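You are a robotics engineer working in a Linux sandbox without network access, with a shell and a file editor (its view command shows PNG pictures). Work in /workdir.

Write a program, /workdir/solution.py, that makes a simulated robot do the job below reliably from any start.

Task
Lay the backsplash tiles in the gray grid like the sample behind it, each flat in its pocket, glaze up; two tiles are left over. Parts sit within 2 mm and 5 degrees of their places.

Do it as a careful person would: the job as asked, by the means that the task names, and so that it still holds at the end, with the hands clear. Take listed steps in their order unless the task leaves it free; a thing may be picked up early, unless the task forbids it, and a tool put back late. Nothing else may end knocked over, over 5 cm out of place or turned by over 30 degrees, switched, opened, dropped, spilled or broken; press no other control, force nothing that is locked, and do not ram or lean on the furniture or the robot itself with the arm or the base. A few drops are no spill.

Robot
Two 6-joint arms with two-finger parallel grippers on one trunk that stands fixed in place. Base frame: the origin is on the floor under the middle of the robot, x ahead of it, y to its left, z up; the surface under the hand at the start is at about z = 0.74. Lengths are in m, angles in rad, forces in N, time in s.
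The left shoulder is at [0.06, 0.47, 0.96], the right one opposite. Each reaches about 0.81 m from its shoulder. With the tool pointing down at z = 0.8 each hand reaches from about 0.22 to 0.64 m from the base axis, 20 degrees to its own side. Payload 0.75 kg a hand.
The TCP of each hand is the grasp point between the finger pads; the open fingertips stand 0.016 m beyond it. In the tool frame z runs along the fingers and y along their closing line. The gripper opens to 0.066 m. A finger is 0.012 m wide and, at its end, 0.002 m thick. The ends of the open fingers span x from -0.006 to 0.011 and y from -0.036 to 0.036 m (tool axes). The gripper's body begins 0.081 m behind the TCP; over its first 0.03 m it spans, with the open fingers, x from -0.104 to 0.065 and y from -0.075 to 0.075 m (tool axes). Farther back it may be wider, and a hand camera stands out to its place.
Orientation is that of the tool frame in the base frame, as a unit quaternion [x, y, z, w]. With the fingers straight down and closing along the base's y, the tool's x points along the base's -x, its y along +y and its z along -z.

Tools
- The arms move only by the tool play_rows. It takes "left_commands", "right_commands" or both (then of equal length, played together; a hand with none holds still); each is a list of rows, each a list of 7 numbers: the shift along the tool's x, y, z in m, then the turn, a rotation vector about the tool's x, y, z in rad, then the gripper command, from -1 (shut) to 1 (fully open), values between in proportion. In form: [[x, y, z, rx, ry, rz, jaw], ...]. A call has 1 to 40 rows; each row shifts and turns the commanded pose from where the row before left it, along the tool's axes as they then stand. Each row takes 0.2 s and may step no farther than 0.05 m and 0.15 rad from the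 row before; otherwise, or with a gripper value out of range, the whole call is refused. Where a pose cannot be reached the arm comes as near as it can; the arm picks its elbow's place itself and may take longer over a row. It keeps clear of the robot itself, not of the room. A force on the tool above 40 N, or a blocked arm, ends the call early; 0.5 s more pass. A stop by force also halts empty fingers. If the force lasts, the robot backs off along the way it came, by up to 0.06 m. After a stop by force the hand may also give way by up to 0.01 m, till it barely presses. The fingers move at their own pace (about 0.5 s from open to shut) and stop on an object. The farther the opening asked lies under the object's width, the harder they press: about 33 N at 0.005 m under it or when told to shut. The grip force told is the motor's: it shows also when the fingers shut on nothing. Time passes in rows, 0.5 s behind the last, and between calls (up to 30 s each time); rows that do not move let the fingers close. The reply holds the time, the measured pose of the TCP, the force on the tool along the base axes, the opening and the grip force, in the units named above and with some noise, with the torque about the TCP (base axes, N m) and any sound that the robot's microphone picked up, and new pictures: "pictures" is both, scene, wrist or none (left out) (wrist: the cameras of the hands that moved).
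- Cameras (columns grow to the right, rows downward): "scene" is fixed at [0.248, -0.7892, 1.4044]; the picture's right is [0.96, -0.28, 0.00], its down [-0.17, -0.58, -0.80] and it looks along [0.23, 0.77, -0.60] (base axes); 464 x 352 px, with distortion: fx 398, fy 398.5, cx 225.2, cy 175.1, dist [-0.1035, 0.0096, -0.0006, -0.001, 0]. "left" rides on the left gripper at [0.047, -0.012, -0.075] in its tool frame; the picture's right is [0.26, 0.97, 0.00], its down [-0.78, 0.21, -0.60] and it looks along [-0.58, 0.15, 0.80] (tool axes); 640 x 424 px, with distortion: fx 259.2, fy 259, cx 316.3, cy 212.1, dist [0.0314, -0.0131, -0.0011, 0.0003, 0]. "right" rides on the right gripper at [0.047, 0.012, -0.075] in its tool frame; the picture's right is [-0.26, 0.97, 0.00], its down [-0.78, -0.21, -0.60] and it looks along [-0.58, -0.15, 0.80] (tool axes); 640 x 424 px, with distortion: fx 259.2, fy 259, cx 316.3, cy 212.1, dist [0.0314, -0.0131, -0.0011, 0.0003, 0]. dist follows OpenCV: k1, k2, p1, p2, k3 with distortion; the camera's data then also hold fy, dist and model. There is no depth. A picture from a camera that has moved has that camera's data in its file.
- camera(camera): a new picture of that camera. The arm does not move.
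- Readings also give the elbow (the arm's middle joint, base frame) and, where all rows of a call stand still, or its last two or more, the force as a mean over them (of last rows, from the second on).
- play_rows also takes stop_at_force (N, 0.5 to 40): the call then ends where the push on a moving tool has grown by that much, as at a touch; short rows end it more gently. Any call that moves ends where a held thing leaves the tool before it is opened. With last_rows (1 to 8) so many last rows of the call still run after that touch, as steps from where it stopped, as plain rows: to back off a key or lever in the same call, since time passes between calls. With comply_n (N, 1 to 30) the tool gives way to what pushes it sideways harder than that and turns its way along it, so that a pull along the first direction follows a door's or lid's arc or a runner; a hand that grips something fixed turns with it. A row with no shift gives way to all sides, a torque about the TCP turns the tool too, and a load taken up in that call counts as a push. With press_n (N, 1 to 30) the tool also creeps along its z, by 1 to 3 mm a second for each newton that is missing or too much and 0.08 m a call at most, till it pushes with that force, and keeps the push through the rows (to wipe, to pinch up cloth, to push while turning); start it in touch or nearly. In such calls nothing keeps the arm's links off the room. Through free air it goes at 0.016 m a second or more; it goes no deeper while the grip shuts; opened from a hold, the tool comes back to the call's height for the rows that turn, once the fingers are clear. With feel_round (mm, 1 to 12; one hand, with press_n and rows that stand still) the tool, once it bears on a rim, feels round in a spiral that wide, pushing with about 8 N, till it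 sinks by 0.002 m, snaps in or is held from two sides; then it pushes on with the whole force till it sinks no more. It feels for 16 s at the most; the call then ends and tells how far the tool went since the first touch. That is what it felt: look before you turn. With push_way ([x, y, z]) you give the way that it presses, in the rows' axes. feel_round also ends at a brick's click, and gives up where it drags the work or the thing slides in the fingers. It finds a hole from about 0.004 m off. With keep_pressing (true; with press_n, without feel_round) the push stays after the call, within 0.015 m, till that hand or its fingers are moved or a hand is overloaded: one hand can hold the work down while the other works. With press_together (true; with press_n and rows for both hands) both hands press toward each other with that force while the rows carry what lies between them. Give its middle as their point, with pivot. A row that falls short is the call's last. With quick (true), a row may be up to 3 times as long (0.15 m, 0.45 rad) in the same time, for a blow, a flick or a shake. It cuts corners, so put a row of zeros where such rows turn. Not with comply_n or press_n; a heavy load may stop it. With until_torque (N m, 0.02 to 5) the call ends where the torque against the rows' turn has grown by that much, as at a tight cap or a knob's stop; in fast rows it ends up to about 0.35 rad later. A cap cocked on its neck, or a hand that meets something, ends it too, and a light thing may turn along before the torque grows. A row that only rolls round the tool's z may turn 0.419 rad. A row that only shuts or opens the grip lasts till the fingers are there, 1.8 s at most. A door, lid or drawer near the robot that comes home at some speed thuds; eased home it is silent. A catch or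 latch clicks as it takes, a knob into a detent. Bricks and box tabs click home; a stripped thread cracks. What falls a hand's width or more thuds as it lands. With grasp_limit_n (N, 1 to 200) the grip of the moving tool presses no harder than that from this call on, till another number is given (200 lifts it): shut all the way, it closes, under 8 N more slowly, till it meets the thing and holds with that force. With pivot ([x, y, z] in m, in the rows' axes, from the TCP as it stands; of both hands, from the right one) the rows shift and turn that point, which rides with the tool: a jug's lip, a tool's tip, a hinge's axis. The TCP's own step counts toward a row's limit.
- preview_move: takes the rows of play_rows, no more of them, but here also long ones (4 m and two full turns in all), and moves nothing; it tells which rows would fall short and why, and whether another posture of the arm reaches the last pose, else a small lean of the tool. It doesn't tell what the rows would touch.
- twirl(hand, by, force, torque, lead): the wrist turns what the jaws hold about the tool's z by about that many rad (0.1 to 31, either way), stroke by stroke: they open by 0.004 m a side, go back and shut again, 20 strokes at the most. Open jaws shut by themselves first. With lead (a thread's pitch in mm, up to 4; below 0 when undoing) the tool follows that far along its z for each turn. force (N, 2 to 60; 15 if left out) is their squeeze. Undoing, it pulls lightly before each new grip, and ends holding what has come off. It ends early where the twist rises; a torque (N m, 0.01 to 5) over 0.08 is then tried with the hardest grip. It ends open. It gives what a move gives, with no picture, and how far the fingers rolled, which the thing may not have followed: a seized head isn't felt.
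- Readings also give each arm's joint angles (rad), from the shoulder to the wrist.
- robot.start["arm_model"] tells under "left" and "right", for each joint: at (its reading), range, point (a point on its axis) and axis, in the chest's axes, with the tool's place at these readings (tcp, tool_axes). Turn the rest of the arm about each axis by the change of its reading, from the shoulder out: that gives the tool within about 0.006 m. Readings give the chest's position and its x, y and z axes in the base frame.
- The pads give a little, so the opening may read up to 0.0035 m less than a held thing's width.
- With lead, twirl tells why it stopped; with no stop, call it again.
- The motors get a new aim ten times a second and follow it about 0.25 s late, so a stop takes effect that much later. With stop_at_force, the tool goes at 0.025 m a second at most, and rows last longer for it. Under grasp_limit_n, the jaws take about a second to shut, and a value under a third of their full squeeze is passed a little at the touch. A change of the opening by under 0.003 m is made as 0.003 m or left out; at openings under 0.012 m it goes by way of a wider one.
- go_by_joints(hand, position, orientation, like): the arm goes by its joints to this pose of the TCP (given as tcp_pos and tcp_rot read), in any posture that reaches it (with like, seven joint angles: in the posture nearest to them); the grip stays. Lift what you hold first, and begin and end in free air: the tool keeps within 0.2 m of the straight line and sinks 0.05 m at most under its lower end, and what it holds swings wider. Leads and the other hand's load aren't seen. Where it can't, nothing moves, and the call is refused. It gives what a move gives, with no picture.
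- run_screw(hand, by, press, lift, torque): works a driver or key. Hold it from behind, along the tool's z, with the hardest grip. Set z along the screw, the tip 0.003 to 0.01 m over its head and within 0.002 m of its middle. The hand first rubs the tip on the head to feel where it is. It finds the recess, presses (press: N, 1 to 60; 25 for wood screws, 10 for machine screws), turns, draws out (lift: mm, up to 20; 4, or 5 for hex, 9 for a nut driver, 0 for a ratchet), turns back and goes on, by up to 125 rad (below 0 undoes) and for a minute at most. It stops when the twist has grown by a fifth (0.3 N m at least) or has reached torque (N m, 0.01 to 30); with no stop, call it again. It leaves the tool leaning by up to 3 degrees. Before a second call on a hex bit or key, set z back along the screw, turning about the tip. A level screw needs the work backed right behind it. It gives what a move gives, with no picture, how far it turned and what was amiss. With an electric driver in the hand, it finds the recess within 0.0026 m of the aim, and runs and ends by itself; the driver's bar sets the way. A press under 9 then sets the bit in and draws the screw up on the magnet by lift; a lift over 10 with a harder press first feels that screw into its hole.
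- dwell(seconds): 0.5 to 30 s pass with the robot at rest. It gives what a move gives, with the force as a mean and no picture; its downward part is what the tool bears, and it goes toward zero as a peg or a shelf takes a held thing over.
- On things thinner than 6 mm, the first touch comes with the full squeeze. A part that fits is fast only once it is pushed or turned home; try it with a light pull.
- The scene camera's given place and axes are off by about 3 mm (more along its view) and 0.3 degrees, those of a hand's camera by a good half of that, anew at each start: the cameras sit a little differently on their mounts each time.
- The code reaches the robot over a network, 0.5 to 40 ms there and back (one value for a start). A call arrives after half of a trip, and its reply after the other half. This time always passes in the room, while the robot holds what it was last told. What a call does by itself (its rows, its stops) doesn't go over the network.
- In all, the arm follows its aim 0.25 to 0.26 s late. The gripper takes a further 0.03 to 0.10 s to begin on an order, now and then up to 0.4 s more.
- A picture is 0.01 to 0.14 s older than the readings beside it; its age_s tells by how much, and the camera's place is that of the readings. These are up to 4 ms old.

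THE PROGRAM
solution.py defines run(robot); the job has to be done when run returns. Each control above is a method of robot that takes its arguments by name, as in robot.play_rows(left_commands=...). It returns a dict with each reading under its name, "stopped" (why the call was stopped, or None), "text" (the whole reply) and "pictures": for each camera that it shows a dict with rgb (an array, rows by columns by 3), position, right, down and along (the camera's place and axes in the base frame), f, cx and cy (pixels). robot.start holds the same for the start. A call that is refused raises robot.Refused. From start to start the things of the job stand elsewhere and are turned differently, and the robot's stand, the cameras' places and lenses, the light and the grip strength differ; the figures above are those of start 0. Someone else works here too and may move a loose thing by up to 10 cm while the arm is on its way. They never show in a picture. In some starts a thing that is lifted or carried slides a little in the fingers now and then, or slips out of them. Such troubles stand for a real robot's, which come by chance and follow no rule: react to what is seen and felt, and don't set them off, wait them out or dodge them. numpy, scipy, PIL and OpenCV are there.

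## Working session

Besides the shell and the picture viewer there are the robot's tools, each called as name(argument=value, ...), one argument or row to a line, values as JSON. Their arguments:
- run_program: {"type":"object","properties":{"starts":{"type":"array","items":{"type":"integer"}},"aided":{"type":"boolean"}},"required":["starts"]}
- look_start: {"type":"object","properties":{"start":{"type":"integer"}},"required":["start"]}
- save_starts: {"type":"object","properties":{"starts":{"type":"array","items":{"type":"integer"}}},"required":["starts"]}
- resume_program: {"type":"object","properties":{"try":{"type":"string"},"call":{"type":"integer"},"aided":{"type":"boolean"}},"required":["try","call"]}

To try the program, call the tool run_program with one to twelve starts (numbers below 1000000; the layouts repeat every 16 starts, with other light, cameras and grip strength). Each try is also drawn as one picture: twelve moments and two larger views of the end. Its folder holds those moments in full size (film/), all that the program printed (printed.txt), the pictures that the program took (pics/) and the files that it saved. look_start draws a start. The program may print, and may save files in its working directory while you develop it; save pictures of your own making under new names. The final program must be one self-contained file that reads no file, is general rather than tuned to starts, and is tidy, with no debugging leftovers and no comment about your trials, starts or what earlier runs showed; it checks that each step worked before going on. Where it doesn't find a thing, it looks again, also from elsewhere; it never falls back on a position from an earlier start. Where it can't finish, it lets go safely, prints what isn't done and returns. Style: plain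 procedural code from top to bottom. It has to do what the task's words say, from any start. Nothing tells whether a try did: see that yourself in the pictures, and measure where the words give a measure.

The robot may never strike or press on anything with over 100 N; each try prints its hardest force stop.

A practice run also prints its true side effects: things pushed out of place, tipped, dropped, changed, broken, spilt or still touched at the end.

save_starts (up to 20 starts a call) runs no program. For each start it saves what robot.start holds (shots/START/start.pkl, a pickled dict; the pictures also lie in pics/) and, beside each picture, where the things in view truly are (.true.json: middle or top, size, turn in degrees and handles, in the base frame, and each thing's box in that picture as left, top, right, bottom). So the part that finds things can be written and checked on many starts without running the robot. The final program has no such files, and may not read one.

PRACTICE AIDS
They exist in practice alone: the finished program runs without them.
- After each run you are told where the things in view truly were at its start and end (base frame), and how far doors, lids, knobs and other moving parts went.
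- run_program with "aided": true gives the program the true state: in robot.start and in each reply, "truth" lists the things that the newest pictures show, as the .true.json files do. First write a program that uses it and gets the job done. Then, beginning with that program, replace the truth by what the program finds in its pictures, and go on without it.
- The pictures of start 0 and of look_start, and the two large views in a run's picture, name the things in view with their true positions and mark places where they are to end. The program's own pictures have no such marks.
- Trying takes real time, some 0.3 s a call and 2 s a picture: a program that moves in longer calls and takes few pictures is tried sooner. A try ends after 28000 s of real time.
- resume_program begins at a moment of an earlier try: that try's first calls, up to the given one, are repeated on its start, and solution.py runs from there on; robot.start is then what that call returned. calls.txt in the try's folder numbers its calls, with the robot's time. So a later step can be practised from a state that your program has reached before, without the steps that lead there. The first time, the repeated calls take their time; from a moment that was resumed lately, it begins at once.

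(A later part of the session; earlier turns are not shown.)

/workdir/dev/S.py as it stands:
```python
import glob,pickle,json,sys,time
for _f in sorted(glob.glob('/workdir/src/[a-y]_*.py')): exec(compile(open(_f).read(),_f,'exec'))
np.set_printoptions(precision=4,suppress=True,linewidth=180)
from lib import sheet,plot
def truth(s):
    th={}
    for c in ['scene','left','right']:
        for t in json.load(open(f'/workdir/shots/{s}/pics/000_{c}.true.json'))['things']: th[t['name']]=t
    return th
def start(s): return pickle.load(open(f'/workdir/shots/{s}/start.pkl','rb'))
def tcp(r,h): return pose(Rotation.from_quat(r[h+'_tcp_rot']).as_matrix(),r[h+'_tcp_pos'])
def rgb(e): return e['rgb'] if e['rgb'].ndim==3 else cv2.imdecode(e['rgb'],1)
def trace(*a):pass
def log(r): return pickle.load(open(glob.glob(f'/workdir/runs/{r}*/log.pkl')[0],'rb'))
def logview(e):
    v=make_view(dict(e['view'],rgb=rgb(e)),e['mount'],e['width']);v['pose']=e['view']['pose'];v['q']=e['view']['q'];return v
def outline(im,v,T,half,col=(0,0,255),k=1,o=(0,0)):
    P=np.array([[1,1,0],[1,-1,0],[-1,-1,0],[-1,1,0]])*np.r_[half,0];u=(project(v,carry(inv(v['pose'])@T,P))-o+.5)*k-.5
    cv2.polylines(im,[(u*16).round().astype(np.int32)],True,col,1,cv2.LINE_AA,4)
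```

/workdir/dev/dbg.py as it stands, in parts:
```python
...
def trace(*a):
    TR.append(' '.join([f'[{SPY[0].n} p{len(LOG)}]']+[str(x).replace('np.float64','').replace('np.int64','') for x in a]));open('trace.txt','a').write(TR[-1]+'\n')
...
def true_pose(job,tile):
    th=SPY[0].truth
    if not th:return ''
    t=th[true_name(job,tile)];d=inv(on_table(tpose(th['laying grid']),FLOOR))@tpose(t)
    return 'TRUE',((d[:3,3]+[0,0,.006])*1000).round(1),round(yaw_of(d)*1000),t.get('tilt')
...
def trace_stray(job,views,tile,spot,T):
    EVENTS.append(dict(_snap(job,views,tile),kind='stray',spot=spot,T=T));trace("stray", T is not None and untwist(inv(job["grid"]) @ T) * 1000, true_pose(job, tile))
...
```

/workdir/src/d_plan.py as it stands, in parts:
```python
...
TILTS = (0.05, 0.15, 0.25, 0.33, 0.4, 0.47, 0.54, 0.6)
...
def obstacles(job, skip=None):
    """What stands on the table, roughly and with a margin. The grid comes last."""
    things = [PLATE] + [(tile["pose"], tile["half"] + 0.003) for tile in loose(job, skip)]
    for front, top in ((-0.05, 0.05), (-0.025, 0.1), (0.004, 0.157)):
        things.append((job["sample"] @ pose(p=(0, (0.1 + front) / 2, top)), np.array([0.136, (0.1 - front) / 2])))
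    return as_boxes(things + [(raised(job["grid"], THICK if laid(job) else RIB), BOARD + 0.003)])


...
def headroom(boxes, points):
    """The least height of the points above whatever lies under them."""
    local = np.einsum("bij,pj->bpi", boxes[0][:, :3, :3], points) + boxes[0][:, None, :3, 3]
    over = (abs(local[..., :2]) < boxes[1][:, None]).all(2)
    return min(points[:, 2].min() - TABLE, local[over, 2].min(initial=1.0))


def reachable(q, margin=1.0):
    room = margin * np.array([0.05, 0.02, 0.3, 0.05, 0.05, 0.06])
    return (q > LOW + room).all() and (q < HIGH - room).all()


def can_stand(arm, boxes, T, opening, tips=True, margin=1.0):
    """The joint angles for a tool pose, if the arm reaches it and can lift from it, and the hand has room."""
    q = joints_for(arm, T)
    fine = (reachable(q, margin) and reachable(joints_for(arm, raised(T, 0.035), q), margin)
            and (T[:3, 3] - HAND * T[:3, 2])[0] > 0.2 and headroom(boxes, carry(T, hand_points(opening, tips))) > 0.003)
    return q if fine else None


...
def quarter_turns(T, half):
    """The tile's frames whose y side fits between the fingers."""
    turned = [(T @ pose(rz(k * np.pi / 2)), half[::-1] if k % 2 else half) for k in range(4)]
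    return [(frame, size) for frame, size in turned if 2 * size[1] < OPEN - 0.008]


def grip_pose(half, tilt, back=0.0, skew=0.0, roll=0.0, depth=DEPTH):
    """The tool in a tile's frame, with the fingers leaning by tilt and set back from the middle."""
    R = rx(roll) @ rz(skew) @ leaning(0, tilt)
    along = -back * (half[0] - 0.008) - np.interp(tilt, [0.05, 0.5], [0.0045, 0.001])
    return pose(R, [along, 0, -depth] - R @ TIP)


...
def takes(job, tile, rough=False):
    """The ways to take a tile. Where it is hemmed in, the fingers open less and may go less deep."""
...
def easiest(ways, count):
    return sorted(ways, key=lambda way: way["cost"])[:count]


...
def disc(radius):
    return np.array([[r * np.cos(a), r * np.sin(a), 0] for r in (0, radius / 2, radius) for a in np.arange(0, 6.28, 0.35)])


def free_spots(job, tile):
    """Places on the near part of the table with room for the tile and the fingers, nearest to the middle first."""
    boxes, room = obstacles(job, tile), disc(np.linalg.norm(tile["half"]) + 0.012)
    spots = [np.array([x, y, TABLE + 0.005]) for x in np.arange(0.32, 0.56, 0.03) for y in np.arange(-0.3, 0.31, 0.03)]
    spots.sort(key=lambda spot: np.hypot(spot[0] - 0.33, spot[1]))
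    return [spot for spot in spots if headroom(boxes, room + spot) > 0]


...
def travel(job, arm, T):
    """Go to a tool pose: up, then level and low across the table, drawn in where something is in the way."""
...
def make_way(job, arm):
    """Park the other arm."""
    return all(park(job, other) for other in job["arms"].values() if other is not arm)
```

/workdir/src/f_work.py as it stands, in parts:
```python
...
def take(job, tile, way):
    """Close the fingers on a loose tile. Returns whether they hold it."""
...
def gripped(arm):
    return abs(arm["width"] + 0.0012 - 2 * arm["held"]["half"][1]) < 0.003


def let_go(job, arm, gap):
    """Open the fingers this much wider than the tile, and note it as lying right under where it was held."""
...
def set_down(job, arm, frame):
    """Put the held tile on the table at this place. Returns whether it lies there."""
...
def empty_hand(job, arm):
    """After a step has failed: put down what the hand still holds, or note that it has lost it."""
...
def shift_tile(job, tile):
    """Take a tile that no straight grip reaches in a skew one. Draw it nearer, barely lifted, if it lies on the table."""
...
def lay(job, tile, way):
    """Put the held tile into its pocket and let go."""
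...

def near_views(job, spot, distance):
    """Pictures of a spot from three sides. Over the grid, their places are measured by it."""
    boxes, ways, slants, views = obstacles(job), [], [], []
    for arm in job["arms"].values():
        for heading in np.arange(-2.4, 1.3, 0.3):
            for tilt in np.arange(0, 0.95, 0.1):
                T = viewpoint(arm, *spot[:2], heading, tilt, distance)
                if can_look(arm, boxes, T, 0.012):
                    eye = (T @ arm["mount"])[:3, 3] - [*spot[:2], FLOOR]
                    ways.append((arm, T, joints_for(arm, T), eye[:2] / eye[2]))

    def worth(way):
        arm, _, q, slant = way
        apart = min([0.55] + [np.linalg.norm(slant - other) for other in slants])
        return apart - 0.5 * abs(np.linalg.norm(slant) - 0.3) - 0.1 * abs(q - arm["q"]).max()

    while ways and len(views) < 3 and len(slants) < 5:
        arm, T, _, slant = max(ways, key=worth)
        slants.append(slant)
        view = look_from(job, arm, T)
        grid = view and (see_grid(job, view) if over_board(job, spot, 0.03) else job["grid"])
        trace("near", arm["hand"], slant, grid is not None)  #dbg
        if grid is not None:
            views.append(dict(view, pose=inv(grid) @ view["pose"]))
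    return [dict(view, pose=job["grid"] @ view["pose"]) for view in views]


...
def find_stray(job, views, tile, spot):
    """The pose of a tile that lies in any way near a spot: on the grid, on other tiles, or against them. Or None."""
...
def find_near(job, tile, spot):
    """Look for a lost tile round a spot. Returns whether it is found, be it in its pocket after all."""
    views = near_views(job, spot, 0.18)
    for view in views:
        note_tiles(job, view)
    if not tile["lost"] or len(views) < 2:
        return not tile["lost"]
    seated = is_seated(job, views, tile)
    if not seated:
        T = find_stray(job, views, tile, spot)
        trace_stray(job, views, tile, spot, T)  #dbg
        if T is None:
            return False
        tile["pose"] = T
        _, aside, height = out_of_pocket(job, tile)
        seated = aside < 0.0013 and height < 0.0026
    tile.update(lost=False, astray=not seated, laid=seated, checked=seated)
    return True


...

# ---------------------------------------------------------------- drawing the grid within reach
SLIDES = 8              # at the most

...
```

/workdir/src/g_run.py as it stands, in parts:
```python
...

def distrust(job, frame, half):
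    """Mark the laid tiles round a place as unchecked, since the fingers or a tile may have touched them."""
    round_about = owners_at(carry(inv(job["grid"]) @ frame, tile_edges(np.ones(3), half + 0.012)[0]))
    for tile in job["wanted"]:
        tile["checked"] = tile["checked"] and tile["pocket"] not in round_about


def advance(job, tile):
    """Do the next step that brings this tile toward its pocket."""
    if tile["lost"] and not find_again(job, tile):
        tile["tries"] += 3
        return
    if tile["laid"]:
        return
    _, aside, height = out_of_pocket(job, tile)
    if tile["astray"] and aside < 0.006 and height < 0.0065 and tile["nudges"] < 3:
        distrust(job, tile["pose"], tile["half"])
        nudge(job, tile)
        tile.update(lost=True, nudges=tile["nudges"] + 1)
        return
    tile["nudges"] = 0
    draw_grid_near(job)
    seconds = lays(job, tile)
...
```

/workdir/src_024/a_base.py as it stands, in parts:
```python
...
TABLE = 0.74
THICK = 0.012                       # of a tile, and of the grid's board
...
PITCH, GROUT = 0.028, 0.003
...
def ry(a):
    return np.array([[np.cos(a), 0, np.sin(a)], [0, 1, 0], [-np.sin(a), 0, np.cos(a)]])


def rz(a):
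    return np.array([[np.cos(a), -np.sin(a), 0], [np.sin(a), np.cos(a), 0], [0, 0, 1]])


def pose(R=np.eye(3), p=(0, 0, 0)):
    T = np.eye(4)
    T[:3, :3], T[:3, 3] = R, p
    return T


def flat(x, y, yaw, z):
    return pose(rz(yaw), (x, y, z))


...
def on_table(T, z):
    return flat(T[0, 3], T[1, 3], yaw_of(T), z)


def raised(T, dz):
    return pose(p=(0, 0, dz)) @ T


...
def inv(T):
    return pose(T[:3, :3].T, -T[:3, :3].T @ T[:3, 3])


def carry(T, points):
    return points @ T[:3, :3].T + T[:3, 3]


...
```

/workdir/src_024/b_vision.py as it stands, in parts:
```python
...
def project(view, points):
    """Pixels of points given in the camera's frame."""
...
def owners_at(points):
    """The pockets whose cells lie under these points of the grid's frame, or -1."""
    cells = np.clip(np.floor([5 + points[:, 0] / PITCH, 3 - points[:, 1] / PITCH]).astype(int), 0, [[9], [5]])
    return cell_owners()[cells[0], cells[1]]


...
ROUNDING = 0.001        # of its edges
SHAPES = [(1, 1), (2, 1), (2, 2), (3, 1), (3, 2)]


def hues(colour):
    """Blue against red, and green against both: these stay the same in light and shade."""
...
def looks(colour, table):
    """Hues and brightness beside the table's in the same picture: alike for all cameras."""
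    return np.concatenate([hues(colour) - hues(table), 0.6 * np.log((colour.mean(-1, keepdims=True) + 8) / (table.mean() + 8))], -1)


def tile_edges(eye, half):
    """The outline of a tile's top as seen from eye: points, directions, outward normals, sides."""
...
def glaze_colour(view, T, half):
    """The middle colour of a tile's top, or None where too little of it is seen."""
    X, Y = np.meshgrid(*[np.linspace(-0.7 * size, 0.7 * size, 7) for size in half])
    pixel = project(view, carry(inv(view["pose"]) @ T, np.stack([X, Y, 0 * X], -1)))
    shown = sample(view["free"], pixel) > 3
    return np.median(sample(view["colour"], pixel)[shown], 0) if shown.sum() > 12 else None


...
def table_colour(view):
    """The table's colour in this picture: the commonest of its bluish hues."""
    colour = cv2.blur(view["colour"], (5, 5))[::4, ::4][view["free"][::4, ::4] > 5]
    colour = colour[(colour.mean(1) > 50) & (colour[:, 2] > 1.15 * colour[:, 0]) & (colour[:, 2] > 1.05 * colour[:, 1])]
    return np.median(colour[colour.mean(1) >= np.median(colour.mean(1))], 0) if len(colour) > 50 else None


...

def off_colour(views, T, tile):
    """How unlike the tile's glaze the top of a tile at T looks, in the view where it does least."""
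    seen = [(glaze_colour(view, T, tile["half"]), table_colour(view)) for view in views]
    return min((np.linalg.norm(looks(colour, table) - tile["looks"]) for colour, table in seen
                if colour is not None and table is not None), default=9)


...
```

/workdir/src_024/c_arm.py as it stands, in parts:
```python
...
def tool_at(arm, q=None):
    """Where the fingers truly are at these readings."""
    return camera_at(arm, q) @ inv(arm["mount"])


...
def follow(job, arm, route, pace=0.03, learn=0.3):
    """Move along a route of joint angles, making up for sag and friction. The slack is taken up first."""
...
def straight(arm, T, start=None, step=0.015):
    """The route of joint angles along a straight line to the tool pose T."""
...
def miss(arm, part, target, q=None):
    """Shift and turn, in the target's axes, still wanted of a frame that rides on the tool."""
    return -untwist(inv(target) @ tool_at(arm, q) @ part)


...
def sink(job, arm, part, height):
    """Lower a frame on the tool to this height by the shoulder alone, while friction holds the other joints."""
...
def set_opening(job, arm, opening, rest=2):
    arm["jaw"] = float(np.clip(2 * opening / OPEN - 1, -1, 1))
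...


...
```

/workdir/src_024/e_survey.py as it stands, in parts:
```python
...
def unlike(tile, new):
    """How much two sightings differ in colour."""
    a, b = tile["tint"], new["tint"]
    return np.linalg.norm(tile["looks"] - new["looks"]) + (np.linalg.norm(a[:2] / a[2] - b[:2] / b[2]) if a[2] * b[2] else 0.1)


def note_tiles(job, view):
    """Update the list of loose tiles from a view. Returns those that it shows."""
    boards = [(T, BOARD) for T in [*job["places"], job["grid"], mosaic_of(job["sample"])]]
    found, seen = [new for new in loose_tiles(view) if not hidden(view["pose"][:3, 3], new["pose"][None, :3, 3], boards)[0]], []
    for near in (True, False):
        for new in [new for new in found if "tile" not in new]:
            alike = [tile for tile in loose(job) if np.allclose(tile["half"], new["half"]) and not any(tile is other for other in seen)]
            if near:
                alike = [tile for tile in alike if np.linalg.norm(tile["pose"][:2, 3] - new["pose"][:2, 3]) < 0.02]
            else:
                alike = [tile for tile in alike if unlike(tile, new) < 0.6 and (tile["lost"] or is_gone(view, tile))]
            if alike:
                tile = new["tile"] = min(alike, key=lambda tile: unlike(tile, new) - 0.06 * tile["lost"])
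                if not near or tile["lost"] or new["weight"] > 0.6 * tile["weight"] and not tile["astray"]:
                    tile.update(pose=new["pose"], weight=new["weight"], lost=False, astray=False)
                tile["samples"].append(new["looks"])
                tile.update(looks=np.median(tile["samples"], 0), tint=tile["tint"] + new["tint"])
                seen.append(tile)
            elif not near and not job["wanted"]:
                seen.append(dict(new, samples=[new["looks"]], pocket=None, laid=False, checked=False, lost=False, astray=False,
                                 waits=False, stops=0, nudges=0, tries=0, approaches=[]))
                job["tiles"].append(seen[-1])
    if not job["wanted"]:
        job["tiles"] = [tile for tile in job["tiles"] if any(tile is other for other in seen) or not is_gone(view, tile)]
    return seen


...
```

```bash
cd /workdir/dev; cat > t36.py <<'E'
from S import *
def tpose(t): return flat(*t['centre'][:2],np.radians(t['yaw']),t['centre'][2]+.006)
ims=[]
for r,name in (('025_start94','short black tile'),('023_start41','small yellow tile')):
    L=log(r)
    for i,e in enumerate(L):
        t=e['truth'].get(name)
        if not t or t['tilt']<170 or t['centre'][2]>.76:continue
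        v=logview(e);T=tpose(t);tb=table_colour(v);c=glaze_colour(v,T,np.array(t['size'][:2])/2)
        if c is None or tb is None:continue
        u=project(v,carry(inv(v['pose']),T[None,:3,3]))[0].astype(int)
        row=[]
        for n in ('small cream','large cream','short white','square white','short black'):
            o=e['truth'].get(n+' tile');c2=o and glaze_colour(v,tpose(o),np.array(o['size'][:2])/2)
            if c2 is not None and n+' tile'!=name:row.append((n,c2.astype(int),looks(c2,tb).round(2)))
        print(r,i,c.astype(int),looks(c,tb).round(2),row[:2])
        if len(ims)<(6 if '94' in r else 12) and 50<u[0]<590 and 40<u[1]<384: ims.append(cv2.resize(v['colour'].astype(np.uint8)[u[1]-40:u[1]+40,u[0]-50:u[0]+50,::-1],None,fx=3,fy=3,interpolation=cv2.INTER_CUBIC))
    print([(t['name'],t['looks'].round(2)) for t in L[30]['tiles'] if t['name']])
while len(ims)%4:ims.append(ims[0]*0)
cv2.imwrite('m.png',np.vstack([np.hstack(ims[i:i+4]) for i in range(0,len(ims),4)]))
E
python t36.py | cut -c1-230 | head -60
```

```text
025_start94 112 [240 237 221] [-0.44 -0.    0.19] [('small cream', array([248, 250, 237]), array([-0.4 ,  0.01,  0.22], dtype=float32)), ('large cream', array([250, 254, 243]), array([-0.38,  0.  ,  0.23], dtype=float32))]
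025_start94 113 [208 204 188] [-0.51  0.01  0.22] [('small cream', array([181, 181, 160]), array([-0.53,  0.07,  0.14], dtype=float32)), ('large cream', array([228, 231, 218]), array([-0.45,  0.02,  0.29], dtype=float32))]
025_start94 114 [206 202 187] [-0.46  0.    0.19] [('small cream', array([215, 218, 205]), array([-0.42,  0.01,  0.23], dtype=float32)), ('large cream', array([221, 224, 212]), array([-0.41,  0.01,  0.25], dtype=float32))]
025_start94 119 [248 245 229] [-0.43 -0.01  0.18] [('short white', array([254, 254, 254]), array([-0.35, -0.06,  0.22], dtype=float32))]
025_start94 120 [231 228 214] [-0.42 -0.01  0.18] [('small cream', array([235, 239, 228]), array([-0.37, -0.  ,  0.21], dtype=float32)), ('large cream', array([235, 239, 232]), array([-0.35, -0.02,  0.21], dtype=float32))]
025_start94 121 [232 228 212] [-0.43 -0.01  0.16] []
025_start94 122 [233 229 211] [-0.45  0.    0.15] []
025_start94 125 [170 163 142] [-0.58  0.04  0.12] [('small cream', array([213, 215, 202]), array([-0.46,  0.03,  0.28], dtype=float32)), ('square white', array([218, 225, 226]), array([-0.38, -0.02,  0.32], dtype=float32))]
025_start94 126 [214 209 191] [-0.5   0.01  0.17] [('small cream', array([243, 246, 233]), array([-0.43,  0.01,  0.26], dtype=float32)), ('square white', array([243, 247, 247]), array([-0.37, -0.03,  0.28], dtype=float32))]
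025_start94 127 [211 206 189] [-0.52  0.01  0.21] [('small cream', array([223, 225, 210]), array([-0.47,  0.03,  0.26], dtype=float32)), ('square white', array([230, 238, 239]), array([-0.38, -0.02,  0.3 ], dtype=float32))]
025_start94 128 [203 198 180] [-0.55  0.02  0.21] [('small cream', array([229, 231, 217]), array([-0.48,  0.01,  0.3 ], dtype=float32)), ('square white', array([228, 235, 236]), array([-0.4 , -0.02,  0.31], dtype=float32))]
025_start94 129 [209 205 189] [-0.48  0.01  0.18] [('square white', array([228, 232, 232]), array([-0.37, -0.03,  0.26], dtype=float32))]
025_start94 130 [227 219 204] [-0.52  0.01  0.23] [('small cream', array([251, 251, 240]), array([-0.46,  0.01,  0.3 ], dtype=float32)), ('large cream', array([252, 252, 241]), array([-0.46,  0.02,  0.31], dtype=float32))]
025_start94 131 [217 212 196] [-0.44 -0.01  0.13] [('small cream', array([235, 237, 224]), array([-0.4 ,  0.  ,  0.19], dtype=float32)), ('large cream', array([234, 236, 222]), array([-0.39,  0.  ,  0.19], dtype=float32))]
025_start94 143 [219 215 200] [-0.43 -0.01  0.16] [('small cream', array([232, 236, 226]), array([-0.36, -0.01,  0.22], dtype=float32)), ('large cream', array([229, 232, 218]), array([-0.39,  0.  ,  0.2 ], dtype=float32))]
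025_start94 144 [222 218 202] [-0.51  0.    0.24] [('large cream', array([216, 218, 200]), array([-0.49,  0.04,  0.23], dtype=float32)), ('square white', array([240, 245, 245]), array([-0.4 , -0.03,  0.31], dtype=float32))]
025_start94 161 [211 208 194] [-0.45 -0.    0.18] [('small cream', array([220, 225, 223]), array([-0.35, -0.03,  0.23], dtype=float32)), ('square white', array([221, 225, 225]), array([-0.34, -0.04,  0.24], dtype=float32))]
025_start94 167 [226 223 207] [-0.49  0.    0.19] [('short white', array([242, 247, 247]), array([-0.38, -0.04,  0.26], dtype=float32)), ('square white', array([239, 244, 244]), array([-0.38, -0.04,  0.25], dtype=float32))]
025_start94 168 [210 206 190] [-0.48  0.01  0.18] [('small cream', array([217, 219, 203]), array([-0.45,  0.03,  0.21], dtype=float32)), ('short white', array([231, 235, 235]), array([-0.36, -0.03,  0.26], dtype=float32))]
025_start94 169 [234 227 211] [-0.47  0.    0.18] [('small cream', array([252, 253, 250]), array([-0.38, -0.02,  0.25], dtype=float32)), ('short white', array([242, 248, 250]), array([-0.34, -0.02,  0.24], dtype=float32))]
025_start94 170 [218 214 197] [-0.43  0.    0.14] [('small cream', array([239, 244, 232]), array([-0.37,  0.01,  0.22], dtype=float32)), ('short white', array([241, 245, 246]), array([-0.32, -0.04,  0.23], dtype=float32))]
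025_start94 173 [190 183 163] [-0.5   0.02  0.06] [('small cream', array([228, 231, 217]), array([-0.4 ,  0.  ,  0.19], dtype=float32)), ('large cream', array([236, 241, 229]), array([-0.39,  0.01,  0.21], dtype=float32))]
[('small teal tile', array([0.14, 0.39, 0.05], dtype=float32)), ('large cream tile', array([-0.34, -0.03,  0.22], dtype=float32)), ('short black tile', array([-0.21, -0.04, -0.2 ], dtype=float32)), ('square teal tile', array([0.27
023_start41 26 [224 214 196] [-0.58  0.04  0.26] []
023_start41 27 [231 221 203] [-0.58  0.03  0.25] [('large cream', array([244, 242, 227]), array([-0.52,  0.04,  0.3 ], dtype=float32)), ('short white', array([253, 252, 249]), array([-0.47, -0.  ,  0.34], dtype=float32))]
023_start41 28 [167 157 153] [-0.52 -0.05  0.07] [('large cream', array([254, 254, 243]), array([-0.48,  0.03,  0.33], dtype=float32)), ('short black', array([110, 133, 146]), array([-0.17,  0.08, -0.05], dtype=float32))]
023_start41 29 [231 221 204] [-0.54  0.02  0.26] [('large cream', array([243, 241, 229]), array([-0.48,  0.03,  0.31], dtype=float32)), ('short white', array([229, 235, 239]), array([-0.38,  0.  ,  0.3 ], dtype=float32))]
023_start41 31 [239 228 212] [-0.59  0.01  0.27] []
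023_start41 32 [231 222 205] [-0.58  0.01  0.26] [('large cream', array([242, 241, 228]), array([-0.52,  0.02,  0.3 ], dtype=float32)), ('square white', array([254, 254, 254]), array([-0.47, -0.02,  0.34], dtype=float32))]
023_start41 33 [242 232 214] [-0.56  0.02  0.23] [('large cream', array([254, 254, 246]), array([-0.47,  0.01,  0.29], dtype=float32))]
023_start41 35 [242 232 215] [-0.57  0.03  0.27] [('large cream', array([254, 253, 238]), array([-0.52,  0.05,  0.32], dtype=float32)), ('short white', array([254, 254, 254]), array([-0.46, -0.01,  0.33], dtype=float32))]
023_start41 36 [201 190 167] [-0.63  0.06  0.07] [('large cream', array([254, 254, 254]), array([-0.46, -0.01,  0.25], dtype=float32)), ('short black', array([103, 112, 123]), array([-0.3 , -0.03, -0.22], dtype=float32))]
023_start41 37 [234 224 207] [-0.56  0.02  0.26] [('large cream', array([242, 240, 224]), array([-0.52,  0.05,  0.3 ], dtype=float32)), ('short white', array([253, 253, 250]), array([-0.45,  0.  ,  0.34], dtype=float32))]
023_start41 38 [234 224 206] [-0.58  0.03  0.25] [('short white', array([254, 253, 253]), array([-0.46, -0.01,  0.33], dtype=float32)), ('short black', array([63, 72, 84]), array([-0.19, -0.03, -0.37], dtype=float32))]
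023_start41 43 [221 215 201] [-0.56  0.04  0.28] [('small cream', array([243, 242, 229]), array([-0.53,  0.04,  0.35], dtype=float32))]
023_start41 51 [220 210 194] [-0.55  0.03  0.24] [('large cream', array([240, 238, 226]), array([-0.49,  0.03,  0.31], dtype=float32)), ('short white', array([111, 136, 167]), array([-0.05, -0.03,  0.  ], dtype=float32))]
023_start41 52 [253 247 228] [-0.58  0.04  0.28] [('large cream', array([254, 254, 251]), array([-0.49, -0.  ,  0.3 ], dtype=float32))]
023_start41 53 [252 241 224] [-0.54  0.02  0.28] [('short black', array([126, 147, 161]), array([-0.19,  0.05, -0.01], dtype=float32))]
023_start41 54 [147 136 157] [-0.37 -0.21  0.01] [('large cream', array([254, 254, 247]), array([-0.46,  0.02,  0.32], dtype=float32)), ('short black', array([115, 139, 152]), array([-0.17,  0.08, -0.03], dtype=float32))]
023_start41 56 [247 237 217] [-0.6   0.02  0.29] [('large cream', array([244, 240, 223]), array([-0.57,  0.04,  0.3 ], dtype=float32))]
023_start41 58 [234 224 206] [-0.59  0.02  0.25] []
023_start41 59 [233 223 206] [-0.59  0.01  0.26] [('large cream', array([245, 242, 230]), array([-0.53,  0.02,  0.3 ], dtype=float32)), ('square white', array([254, 254, 254]), array([-0.47, -0.02,  0.34], dtype=float32))]
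023_start41 60 [234 225 207] [-0.56  0.02  0.23] [('large cream', array([254, 254, 239]), array([-0.5 ,  0.04,  0.3 ], dtype=float32))]
023_start41 62 [233 224 206] [-0.58  0.03  0.28] [('large cream', array([245, 243, 229]), array([-0.53,  0.04,  0.32], dtype=float32)), ('short white', array([249, 250, 247]), array([-0.47,  0.01,  0.34], dtype=float32))]
023_start41 63 [190 177 155] [-0.65  0.04  0.11] [('large cream', array([254, 254, 239]), array([-0.52,  0.04,  0.31], dtype=float32)), ('short black', array([ 90,  97, 107]), array([-0.3 , -0.04, -0.22], dtype=float32))]
023_start41 64 [235 226 209] [-0.56  0.02  0.26] [('large cream', array([245, 243, 226]), array([-0.52,  0.04,  0.3 ], dtype=float32)), ('short white', array([253, 254, 253]), array([-0.44, -0.01,  0.33], dtype=float32))]
023_start41 65 [235 225 208] [-0.58  0.02  0.26] [('short white', array([254, 254, 252]), array([-0.47, -0.01,  0.33], dtype=float32)), ('short black', array([63, 72, 84]), array([-0.19, -0.04, -0.37], dtype=float32))]
023_start41 70 [236 227 212] [-0.57  0.02  0.28] [('small cream', array([254, 254, 243]), array([-0.51,  0.04,  0.34], dtype=float32))]
023_start41 78 [235 225 207] [-0.55  0.02  0.23] [('large cream', array([254, 254, 243]), array([-0.47,  0.03,  0.3 ], dtype=float32)), ('short white', array([129, 150, 180]), array([-0.11, -0.04,  0.02], dtype=float32))]
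023_start41 79 [252 240 223] [-0.59  0.02  0.28] [('large cream', array([254, 254, 246]), array([-0.5 ,  0.03,  0.31], dtype=float32))]
023_start41 80 [226 216 201] [-0.54  0.03  0.27] [('short black', array([112, 132, 143]), array([-0.19,  0.07, -0.02], dtype=float32))]
023_start41 81 [149 139 128] [-0.57  0.   -0.01] [('large cream', array([254, 254, 241]), array([-0.48,  0.04,  0.33], dtype=float32)), ('short black', array([113, 135, 149]), array([-0.17,  0.07, -0.03], dtype=float32))]
023_start41 83 [245 237 219] [-0.59  0.03  0.27] [('large cream', array([252, 249, 230]), array([-0.57,  0.05,  0.3 ], dtype=float32))]
023_start41 85 [241 231 212] [-0.6   0.02  0.25] []
023_start41 86 [227 217 201] [-0.59  0.02  0.26] [('large cream', array([240, 237, 225]), array([-0.53,  0.02,  0.31], dtype=float32)), ('square white', array([254, 254, 254]), array([-0.47, -0.02,  0.35], dtype=float32))]
023_start41 87 [254 246 226] [-0.55  0.03  0.23] [('large cream', array([254, 254, 254]), array([-0.44, -0.02,  0.26], dtype=float32))]
023_start41 89 [242 232 214] [-0.58  0.03  0.27] [('large cream', array([254, 253, 239]), array([-0.52,  0.05,  0.32], dtype=float32)), ('short white', array([253, 254, 253]), array([-0.46, -0.  ,  0.33], dtype=float32))]
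023_start41 90 [188 166 140] [-0.73  0.02  0.01] [('large cream', array([254, 254, 254]), array([-0.45, -0.01,  0.26], dtype=float32)), ('short black', array([101, 109, 120]), array([-0.3 , -0.04, -0.21], dtype=float32))]
023_start41 91 [245 235 217] [-0.55  0.02  0.26] [('large cream', array([254, 252, 236]), array([-0.51,  0.04,  0.3 ], dtype=float32)), ('short white', array([254, 254, 254]), array([-0.44, -0.02,  0.31], dtype=float32))]
023_start41 92 [224 214 197] [-0.58  0.03  0.25] [('short white', array([247, 247, 243]), array([-0.47,  0.  ,  0.34], dtype=float32)), ('short black', array([61, 69, 80]), array([-0.21, -0.03, -0.37], dtype=float32))]Exception ignored on flushing sys.stdout:
BrokenPipeError: [Errno 32] Broken pipe
```

View /workdir/dev/m.png

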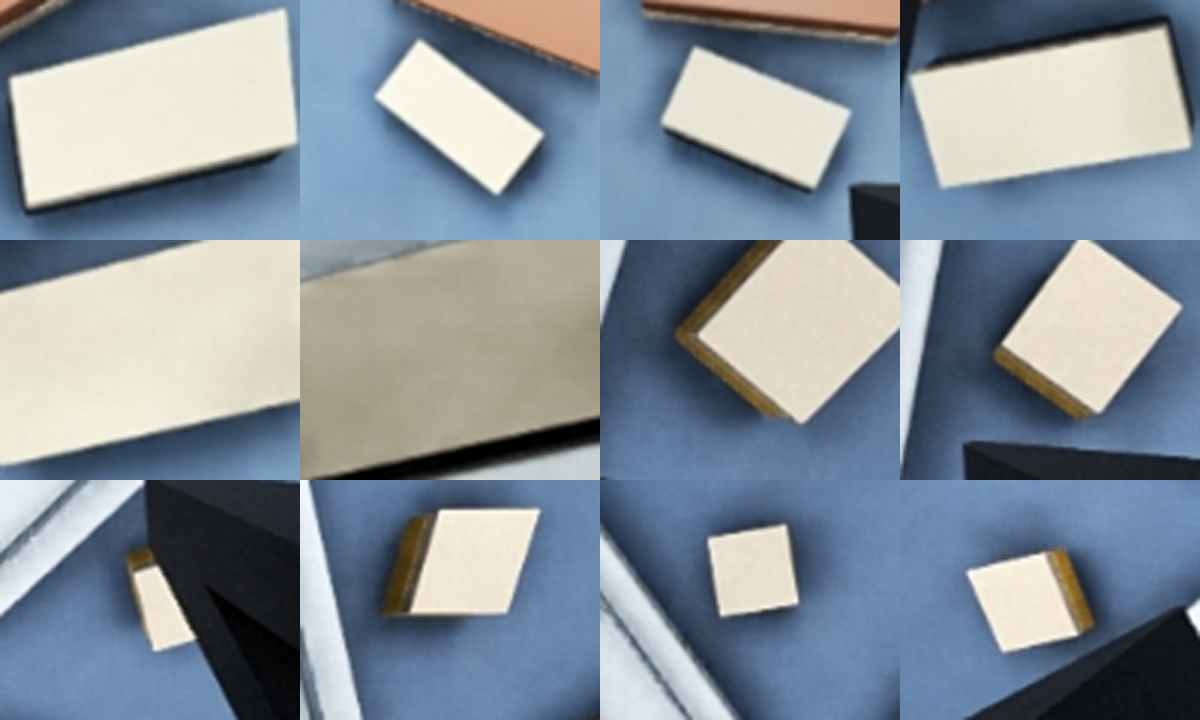

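```bash
cd /workdir/dev; cat > t37.py <<'E'
from S import *
def tpose(t): return flat(*t['centre'][:2],np.radians(t['yaw']),t['centre'][2]+.006)
rows=[]
for d in sorted(glob.glob('/workdir/runs/02[345]_*')):
    L=pickle.load(open(d+'/log.pkl','rb'))
    for i,e in enumerate(L):
        fn='survey' if 'study' in e['fn'] else 'near' if 'near_views' in e['fn'] else 'take' if 'sight_tile' in e['fn'] else None
        if not fn: continue
        v=logview(e);tb=table_colour(v)
        if tb is None: continue
        for n,t in e['truth'].items():
            if not n.endswith(' tile') or t['centre'][2]>.7595 or 5<t['tilt']<170: continue
            if e['held'] : continue
            T=tpose(t);half=np.array(t['size'][:2])/2
            if np.linalg.norm(T[:3,3]-v['pose'][:3,3])>(.3 if fn=='survey' else .22): continue
            if fn!='survey' or 1:
                c=glaze_colour(dict(v,free=v['free']-8),T,half*.7)
            if c is None: continue
            eye=v['pose'][:3,3]-T[:3,3]
            rows.append(dict(run=d[14:],hand=e['hand'],fn=fn,name=n[:-5],flip=t['tilt']>170,c=c,tb=tb,laid=t['centre'][2]>.75,slant=np.hypot(*eye[:2])/eye[2],i=i))
pickle.dump(rows,open('colours.pkl','wb'));print(len(rows))
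E
time python t37.py
cat > t38.py <<'E'
from S import *
R=pickle.load(open('colours.pkl','rb'))
for r in R: r['w']=np.log((r['c'][0]+8)/(r['c'][1]+8));r['l']=looks(r['c'],r['tb']);r['pale']=('cream' in r['name'] or 'white' in r['name']) and not r['flip']
ref={}
for r in R:
    if r['pale'] and r['fn']=='survey' and 170<r['c'].max()<250 and r['l'][0]<-.25:ref.setdefault((r['run'],r['hand']),[]).append(r['w'])
print('refs',len(ref),len({(r['run'],r['hand']) for r in R}),sorted(len(v) for v in ref.values()))
P=[0,1,5,50,95,99,100]
for name in('cream','white','flip'):
  for laid in (False,True):
    S=[r for r in R if (r['flip'] if name=='flip' else name in r['name'] and not r['flip']) and r['fn']=='near' and r['laid']==laid and (r['run'],r['hand']) in ref and r['slant']<.8]
    U=[r for r in S if r['c'].max()<250]
    if U:print(name,laid,len(S),len(U),np.percentile([r['w']-np.median(ref[r['run'],r['hand']]) for r in U],P).round(3))
for name in('cream','white','black','teal','yellow','brown','flip'):
    S=np.array([r['l'] for r in R if (r['flip'] if name=='flip' else name in r['name'] and not r['flip']) and r['fn']=='near' and r['slant']<.8])
    print(name,len(S),*[np.percentile(S[:,k],[1,50,99]).round(2) for k in range(3)])
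E
python t38.py
```

```text
13276
refs 28 56 [1, 1, 1, 1, 1, 1, 1, 1, 1, 2, 2, 2, 2, 3, 3, 3, 4, 4, 4, 4, 4, 5, 5, 5, 5, 6, 8, 8]
cream False 121 87 [-0.021 -0.009 -0.002  0.006  0.044  0.047  0.05 ]
cream True 316 233 [-0.015 -0.004  0.     0.006  0.023  0.038  0.044]
white False 18 7 [-0.008 -0.007 -0.006 -0.     0.001  0.001  0.001]
white True 553 269 [-0.038 -0.031 -0.028 -0.014  0.001  0.019  0.021]
flip False 33 30 [-0.111 -0.109 -0.08   0.074  0.08   0.186  0.229]
flip True 17 17 [0.036 0.036 0.037 0.051 0.087 0.09  0.091]
cream 750 [-0.57 -0.45 -0.25] [-0.06  0.03  0.11] [0.15 0.27 0.35]
white 993 [-0.5  -0.37 -0.19] [-0.09 -0.01  0.11] [0.17 0.29 0.38]
black 999 [-0.34 -0.29 -0.19] [-0.11 -0.03  0.  ] [-0.56 -0.27 -0.04]
teal 2962 [-0.    0.28  0.45] [0.29 0.56 0.72] [-0.17  0.    0.12]
yellow 1257 [-1.48 -1.16 -0.72] [0.3  0.58 0.77] [0.   0.13 0.22]
brown 1498 [-1.24 -1.02 -0.68] [-0.3  -0.15 -0.05] [-0.23 -0.05  0.1 ]
flip 50 [-0.75 -0.57 -0.04] [-0.13  0.01  0.04] [-0.47  0.22  0.3 ]
real	1m24.720s
user	1m22.855s
sys	0m1.459s
```

```bash
cd /workdir; python - <<'E'
import re,glob,numpy as np
v=[]
for f in glob.glob('runs/02[2-5]_*/trace.txt'):
    for l in open(f):
        m=re.search(r"\] seat (\d+) .*\] (\S+) \('TRUE', array\(\[(.*?)\]\), \(.*?\), (\d+)\)",l)
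        if m:
            o=np.array([float(x) for x in m[3].split(',')])
            if abs(o).max()<1.6 and int(m[4])<2:v.append((int(m[1]),float(m[2])))
v=np.array(v)
for k in range(12):print(k,(v[:,0]==k).sum(),np.percentile(v[v[:,0]==k,1],[50,90,99,100]))
E
grep -n "looks\"\]\|\"samples\"\|\"lost\"" src/*.py | cut -c1-170
```

```text
0 93 [0.04 0.15 9.   9.  ]
1 231 [0.06  0.13  0.291 0.35 ]
2 178 [0.06   0.12   0.1992 0.23  ]
3 99 [0.06  0.162 9.    9.   ]
4 176 [0.02  0.05  0.115 0.15 ]
5 133 [0.03 0.08 9.   9.  ]
6 214 [0.05  0.137 9.    9.   ]
7 291 [0.06 0.12 9.   9.  ]
8 265 [0.07 0.14 0.22 0.33]
9 120 [0.09   0.201  0.3381 9.    ]
10 189 [0.09   0.24   0.4748 0.59  ]
11 64 [0.04   0.06   0.1074 0.12  ]
src/b_vision.py:438:    return min((np.linalg.norm(looks(colour, table) - tile["looks"]) for colour, table in seen
src/b_vision.py:452:                like = 0.5 if table is None else np.exp(-((looks(colour, table) - tile["looks"]) ** 2).sum(2) / 0.25)
src/d_plan.py:214:    height = CARRY + 0.015 * any(tile["lost"] or tile["astray"] for tile in loose(job))
src/e_survey.py:44:    return np.linalg.norm(tile["looks"] - new["looks"]) + (np.linalg.norm(a[:2] / a[2] - b[:2] / b[2]) if a[2] * b[2] else 0.1)
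src/e_survey.py:57:                alike = [tile for tile in alike if unlike(tile, new) < 0.6 and (tile["lost"] or is_gone(view, tile))]
src/e_survey.py:59:                tile = new["tile"] = min(alike, key=lambda tile: unlike(tile, new) - 0.06 * tile["lost"])
src/e_survey.py:60:                if not near or tile["lost"] or new["weight"] > 0.6 * tile["weight"] and not tile["astray"]:
src/e_survey.py:62:                tile["samples"].append(new["looks"])
src/e_survey.py:63:                tile.update(looks=np.median(tile["samples"], 0), tint=tile["tint"] + new["tint"])
src/e_survey.py:66:                seen.append(dict(new, samples=[new["looks"]], pocket=None, laid=False, checked=False, lost=False, astray=False,
src/e_survey.py:163:    return tile["tint"][:2] / tile["tint"][2] if tile["tint"][2] else tile["looks"][:2]
src/e_survey.py:171:    cost = np.array([[np.linalg.norm(glaze - tile["looks"]) if np.allclose(np.sort(seat(k)[1]), np.sort(tile["half"])) else 9
src/e_survey.py:182:        trace("match", k, glazes[k], tiles[n]["looks"], round(cost[k, n], 2), tiles[n]["pose"][:2, 3], true_name(job, tiles[n]))  #dbg
src/f_work.py:46:    tile["lost"] = not seen and not well_seen(fit)
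src/f_work.py:148:    held["tile"]["lost"] = True
src/f_work.py:169:            tile["lost"] = True
src/f_work.py:394:    known = [(job["grid"] @ seat(k)[0])[:3, 3] for k in laid(job)] + [other["pose"][:3, 3] for other in loose(job, tile) if not other["lost"]]
src/f_work.py:412:    if not tile["lost"] or len(views) < 2:
src/f_work.py:413:        return not tile["lost"]
src/f_work.py:430:    return (find_near(job, tile, tile["pose"][:3, 3]) or search_table(job, lambda: not tile["lost"], hand)
src/g_run.py:16:    if tile["lost"] and not find_again(job, tile):
src/g_run.py:40:        tile["lost"] = tile["lost"] or tile["astray"]
src/g_run.py:44:    tile["lost"] = tile["lost"] or tile["astray"] and not taken
src/g_run.py:51:    if taken and direct and not tile["laid"] and not tile["lost"]:
src/g_run.py:59:    return not (tile["lost"] or tile["astray"]), not tile["laid"], tile["waits"], tile["tries"] // 4, outer, width * height
```

```bash
cd /workdir; python - <<'E'
def sub(p,*pairs):
    s=open(p).read()
    for a,b in pairs:
        assert s.count(a)==1,(p,a,s.count(a))
        s=s.replace(a,b)
    open(p,'w').write(s)
sub('src/b_vision.py',
('''SHAPES = [(1, 1), (2, 1), (2, 2), (3, 1), (3, 2)]
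''','''SHAPES = [(1, 1), (2, 1), (2, 2), (3, 1), (3, 2)]
BARE = np.array([-0.52, 0.01, 0.22])        # the looks of a tile's unglazed back
TAN = np.array([-0.16, 0, -0.11])           # the way in which they differ from those of the pale glazes
'''),
('''def off_colour(views, T, tile):
    """How unlike the tile's glaze the top of a tile at T looks, in the view where it does least."""
    seen = [(glaze_colour(view, T, tile["half"]), table_colour(view)) for view in views]
    return min((np.linalg.norm(looks(colour, table) - tile["looks"]) for colour, table in seen
                if colour is not None and table is not None), default=9)
''','''def top_looks(views, T, half):
    """The looks of the top of a tile at T, in each view that shows it."""
    seen = [(glaze_colour(view, T, half), table_colour(view)) for view in views]
    return [looks(colour, table) for colour, table in seen if colour is not None and table is not None]


def off_colour(views, T, tile):
    """How unlike the tile's glaze the top of a tile at T looks, in the view where it does least."""
    return min((np.linalg.norm(seen - tile["looks"]) for seen in top_looks(views, T, tile["half"])), default=9)
'''))
sub('src/e_survey.py',
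('''    """How much two sightings differ in colour."""
    a, b = tile["tint"], new["tint"]
    return np.linalg.norm(tile["looks"] - new["looks"]) + (np.linalg.norm(a[:2] / a[2] - b[:2] / b[2]) if a[2] * b[2] else 0.1)
''','''    """How much two sightings differ in colour. A tile that has fallen may show its back."""
    a, b = tile["tint"], new["tint"]
    top = min(np.linalg.norm(tile["looks"] - new["looks"]), 0.1 + np.linalg.norm(BARE - new["looks"]) if tile["fell"] else 9)
    return top + (np.linalg.norm(a[:2] / a[2] - b[:2] / b[2]) if a[2] * b[2] else 0.1)
'''),
('''                tile["samples"].append(new["looks"])
                tile.update(looks=np.median(tile["samples"], 0), tint=tile["tint"] + new["tint"])
''','''                if not tile["fell"]:
                    tile["samples"].append(new["looks"])
                    tile.update(looks=np.median(tile["samples"], 0), tint=tile["tint"] + new["tint"])
'''),
('''                                 waits=False, stops=0, nudges=0, tries=0, approaches=[]))''',
'''                                 fell=False, edge=None, doubt=0, waits=False, stops=0, nudges=0, tries=0, approaches=[]))'''))
sub('src/f_work.py',
('''    held["tile"]["lost"] = True
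''','''    held["tile"].update(lost=True, fell=True)
'''),
('''        T = find_stray(job, views, tile, spot)
        trace_stray(job, views, tile, spot, T)  #dbg
        if T is None:
            return False
        tile["pose"] = T
''','''        T = find_stray(job, views, tile, spot)
        if T is None and tile["fell"]:
            T = find_stray(job, views, dict(tile, looks=BARE), spot)
        if T is None and tile["fell"] and tile["half"][1] < PITCH / 2:
            T = tile["edge"] = find_stray(job, views, dict(tile, half=np.array([tile["half"][0], THICK / 2 - 0.0007])), spot)
        trace_stray(job, views, tile, spot, T)  #dbg
        if T is None:
            return False
        tile["pose"] = T
'''),
('''# ---------------------------------------------------------------- drawing the grid within reach
''','''# ---------------------------------------------------------------- turning a fallen tile glaze up
def tan_of(job, tile):
    """How much more like the bare back than its own glaze a tile's top looks, and from how much on it is the back."""
    way = (BARE + TAN - tile["looks"]) / np.linalg.norm(BARE + TAN - tile["looks"])
    seen = top_looks(near_views(job, tile["pose"][:3, 3], 0.16), tile["pose"], tile["half"])
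    trace("tan", tile["looks"], np.array(seen).tolist(), true_pose(job, tile))  #dbg
    return ((np.median(seen or [tile["looks"]], 0) - tile["looks"]) @ way,
            max(0.2 if tile["laid"] else 0.07, (BARE - tile["looks"]) @ way / 2, tile["doubt"]))


def tipped(T, half):
    """A tile's frame when it is stood on its front end at the place where it lay."""
    return on_table(T, TABLE + half[0]) @ pose(ry(np.pi / 2), (THICK / 2, 0, 0))


def stand_up(job, tile, T, margin):
    """A way to take a tile at T by its rear end and to stand it on its front end, with room for it to fall on. Or None."""
    boxes = obstacles(job, tile)
    for frame, half in sorted(quarter_turns(T, tile["half"]), key=lambda turned: turned[1][0]):
        grip, width = grip_pose(half, 0.7, back=1, depth=0.006), 2 * half[1]
        if headroom(boxes, carry(frame, disc(np.linalg.norm(half) + 0.01 * margin) + [half[0], 0, -0.005])) < 0:
            continue
        for arm in job["arms"].values():
            ends = [can_stand(arm, boxes, end @ grip, width + 0.01 * margin, margin=margin) for end in (frame, tipped(frame, half))]
            if ends[0] is not None and ends[1] is not None and all(
                    reachable(q, margin) for q in straight(arm, raised(tipped(frame, half), 0.015) @ grip, ends[0])):
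                return dict(arm=arm, frame=frame, half=half, grip=grip, q=ends[0], width=width, gap=0.014, hemmed=0)
    return None


def bring_to_turn(job, tile):
    """Carry a tile to a place where it can be stood up."""
    boxes, firsts = obstacles(job, tile), easiest(takes(job, tile), 12)
    if not firsts:
        shift_tile(job, tile)
    for x, y, _ in free_spots(job, tile):
        for T in (flat(x, y, yaw, FLOOR) for yaw in np.arange(0, 6.28, np.pi / 6)):
            for first in firsts:
                if can_stand(first["arm"], boxes, T @ first["grip"], first["width"] + 0.014, margin=2) is not None:
                    if stand_up(job, dict(tile, half=first["half"]), T, 3) is None:
                        break
                    if take(job, tile, first):
                        set_down(job, first["arm"], T)
                    return empty_hand(job, first["arm"])
    return None


def topple(job, top):
    """Push over a tile that stands on an edge, toward the x of its top's frame, with the shut fingers."""
    boxes, places = obstacles(job), [top @ pose(p=(x, 0, z)) for x, z in ((-0.026, 0.025), (-0.026, 0), (0.012, 0), (0.012, 0.025))]
    for tilt in TILTS[1:]:
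        for turn in np.arange(0, 6.28, np.pi / 6):
            grip = pose(rz(turn)) @ grip_pose(np.zeros(2), tilt, depth=0.006)
            for arm in job["arms"].values():
                if all(can_stand(arm, boxes, place @ grip, 0, False, 2) is not None for place in places):
                    trace("topple", arm["hand"], tilt, turn)  #dbg
                    return (set_opening(job, arm, 0, rest=0) and make_way(job, arm) and travel(job, arm, places[0] @ grip)
                            and all(follow(job, arm, straight(arm, place @ grip), 0.01) for place in places[1:]))
    return False


def turn_over(job, tile, way):
    """Stand a tile on its end, then push it over onto the face that was up."""
    arm, half = way["arm"], way["half"]
    if take(job, tile, way):
        part, top = arm["held"]["part"], on_table(way["frame"], TABLE + 2 * half[0])
        route = straight(arm, raised(tool_at(arm), 2 * half[0] + 0.01))
        route += straight(arm, raised(tipped(top, half), 0.015) @ inv(part), route[-1])
        if follow(job, arm, route, 0.015) and follow(job, arm, straight(arm, raised(tipped(top, half), 0.004) @ inv(part))) and gripped(arm):
            sink(job, arm, part @ inv(tipped(top, half)) @ top, top[2, 3] - 0.001)
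            top = on_table(tool_at(arm) @ part @ inv(tipped(top, half)) @ top, top[2, 3])
            trace("stood", miss(arm, part, tipped(top, half)) * 1000)  #dbg
            let_go(job, arm, 0.016)
            tile.update(pose=on_table(top, FLOOR) @ pose(p=(half[0], 0, 0)), lost=True)
            if follow(job, arm, straight(arm, raised(tool_at(arm), 0.035)), 0.01):
                topple(job, top)
    empty_hand(job, arm)


def face_up(job, tile):
    """See whether a tile that has fallen lies glaze up; if not, do the next step toward that.

    Cream glaze is much like the back. So once it is turned, a tile is turned again only if it looks no better."""
    if tile["edge"] is not None:
        boxes, ring = obstacles(job, tile), disc(tile["half"][0] + 0.005) + [0.025, 0, -0.018]
        sides = [on_table(tile["edge"], TABLE + PITCH - GROUT) @ pose(rz(turn)) for turn in (np.pi / 2, -np.pi / 2)]
        topple(job, max(sides, key=lambda side: headroom(boxes, carry(side, ring))))
        tile.update(edge=None, lost=True)
        return False
    tan, limit = tan_of(job, tile)
    trace("face", round(tan, 3), round(limit, 3))  #dbg
    if tan < limit:
        tile["fell"] = False
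        return True
    tile.update(astray=tile["astray"] or tile["laid"], laid=False, checked=False)
    distrust(job, tile["pose"], tile["half"])
    way = None if tile["astray"] else stand_up(job, tile, tile["pose"], 1)
    if way is None:
        bring_to_turn(job, tile)
    else:
        turn_over(job, tile, way)
        tile["doubt"] = min(0.7 * tan, 0.2)
    return False


# ---------------------------------------------------------------- drawing the grid within reach
'''))
sub('src/g_run.py',
('''    if tile["laid"]:
        return
''','''    if tile["fell"] and not face_up(job, tile) or tile["laid"]:
        return
'''),
('''    return not (tile["lost"] or tile["astray"]), not''','''    return not (tile["lost"] or tile["astray"] or tile["fell"]), not'''),
('''def distrust(job, frame, half):
    """Mark the laid tiles round a place as unchecked, since the fingers or a tile may have touched them."""
    round_about = owners_at(carry(inv(job["grid"]) @ frame, tile_edges(np.ones(3), half + 0.012)[0]))
    for tile in job["wanted"]:
        tile["checked"] = tile["checked"] and tile["pocket"] not in round_about


''',''))
sub('src/f_work.py',
('''def near_views(job, spot, distance):''','''def distrust(job, frame, half):
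    """Mark the laid tiles round a place as unchecked, since the fingers or a tile may have touched them."""
    round_about = owners_at(carry(inv(job["grid"]) @ frame, tile_edges(np.ones(3), half + 0.012)[0]))
    for tile in job["wanted"]:
        tile["checked"] = tile["checked"] and tile["pocket"] not in round_about


def near_views(job, spot, distance):'''))
E
cat dev/drop.py dev/mk.sh
```

```text
# practice of the recovery: tiles are dropped or mislaid on purpose
import random
RND=random.Random()
DONE=set()
P_DROP,P_MIS=0.4,0.2
_lower=lower
def lower(job,arm,in_grid,rest):
    tile=arm['held']['tile'];r=RND.random()
    if tile['pocket'] in DONE or r>P_DROP+P_MIS:
        DONE.add(tile['pocket']);return _lower(job,arm,in_grid,rest)
    DONE.add(tile['pocket']);part=arm['held']['part']
    if r<P_DROP:
        for _ in range(50):
            B=pose(p=(RND.uniform(-.09,.03),RND.uniform(-.09,.09),CARRY-FLOOR))@job['grid']@in_grid@pose(rz(RND.uniform(-.5,.5)))@inv(part)
            a=RND.uniform(0,6.28);A=pose(p=(.05*np.cos(a),.05*np.sin(a),0))@B
            if all(can_stand(arm,obstacles(job),T,OPEN) is not None for T in(A,B)):break
        else:return _lower(job,arm,in_grid,rest)
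        if not travel(job,arm,A):return False
        arm['jaw']=float(np.clip(2*(2*arm['held']['half'][1]+.004)/OPEN-1,-1,1))
        follow(job,arm,straight(arm,B,step=.03),.04,learn=0);set_opening(job,arm,0,rest=3);look(job,arm)
        trace('DROPPED',true_name(job,tile),true_pose(job,tile))
        return False
    a=RND.uniform(0,6.28);d=RND.uniform(.0022,.0032)
    off=pose(rz(RND.uniform(-1,1)*.001/arm['held']['half'].max()),(d*np.cos(a),d*np.sin(a),.0035))
    ok=_lower(job,arm,in_grid@off,rest)
    trace('MISLAID',ok,true_name(job,tile),true_offset(job,tile))
    return ok
cd /workdir; cat src/[a-z]_*.py dev/dbg.py $1 > solution.py; python -m py_compile solution.py
```

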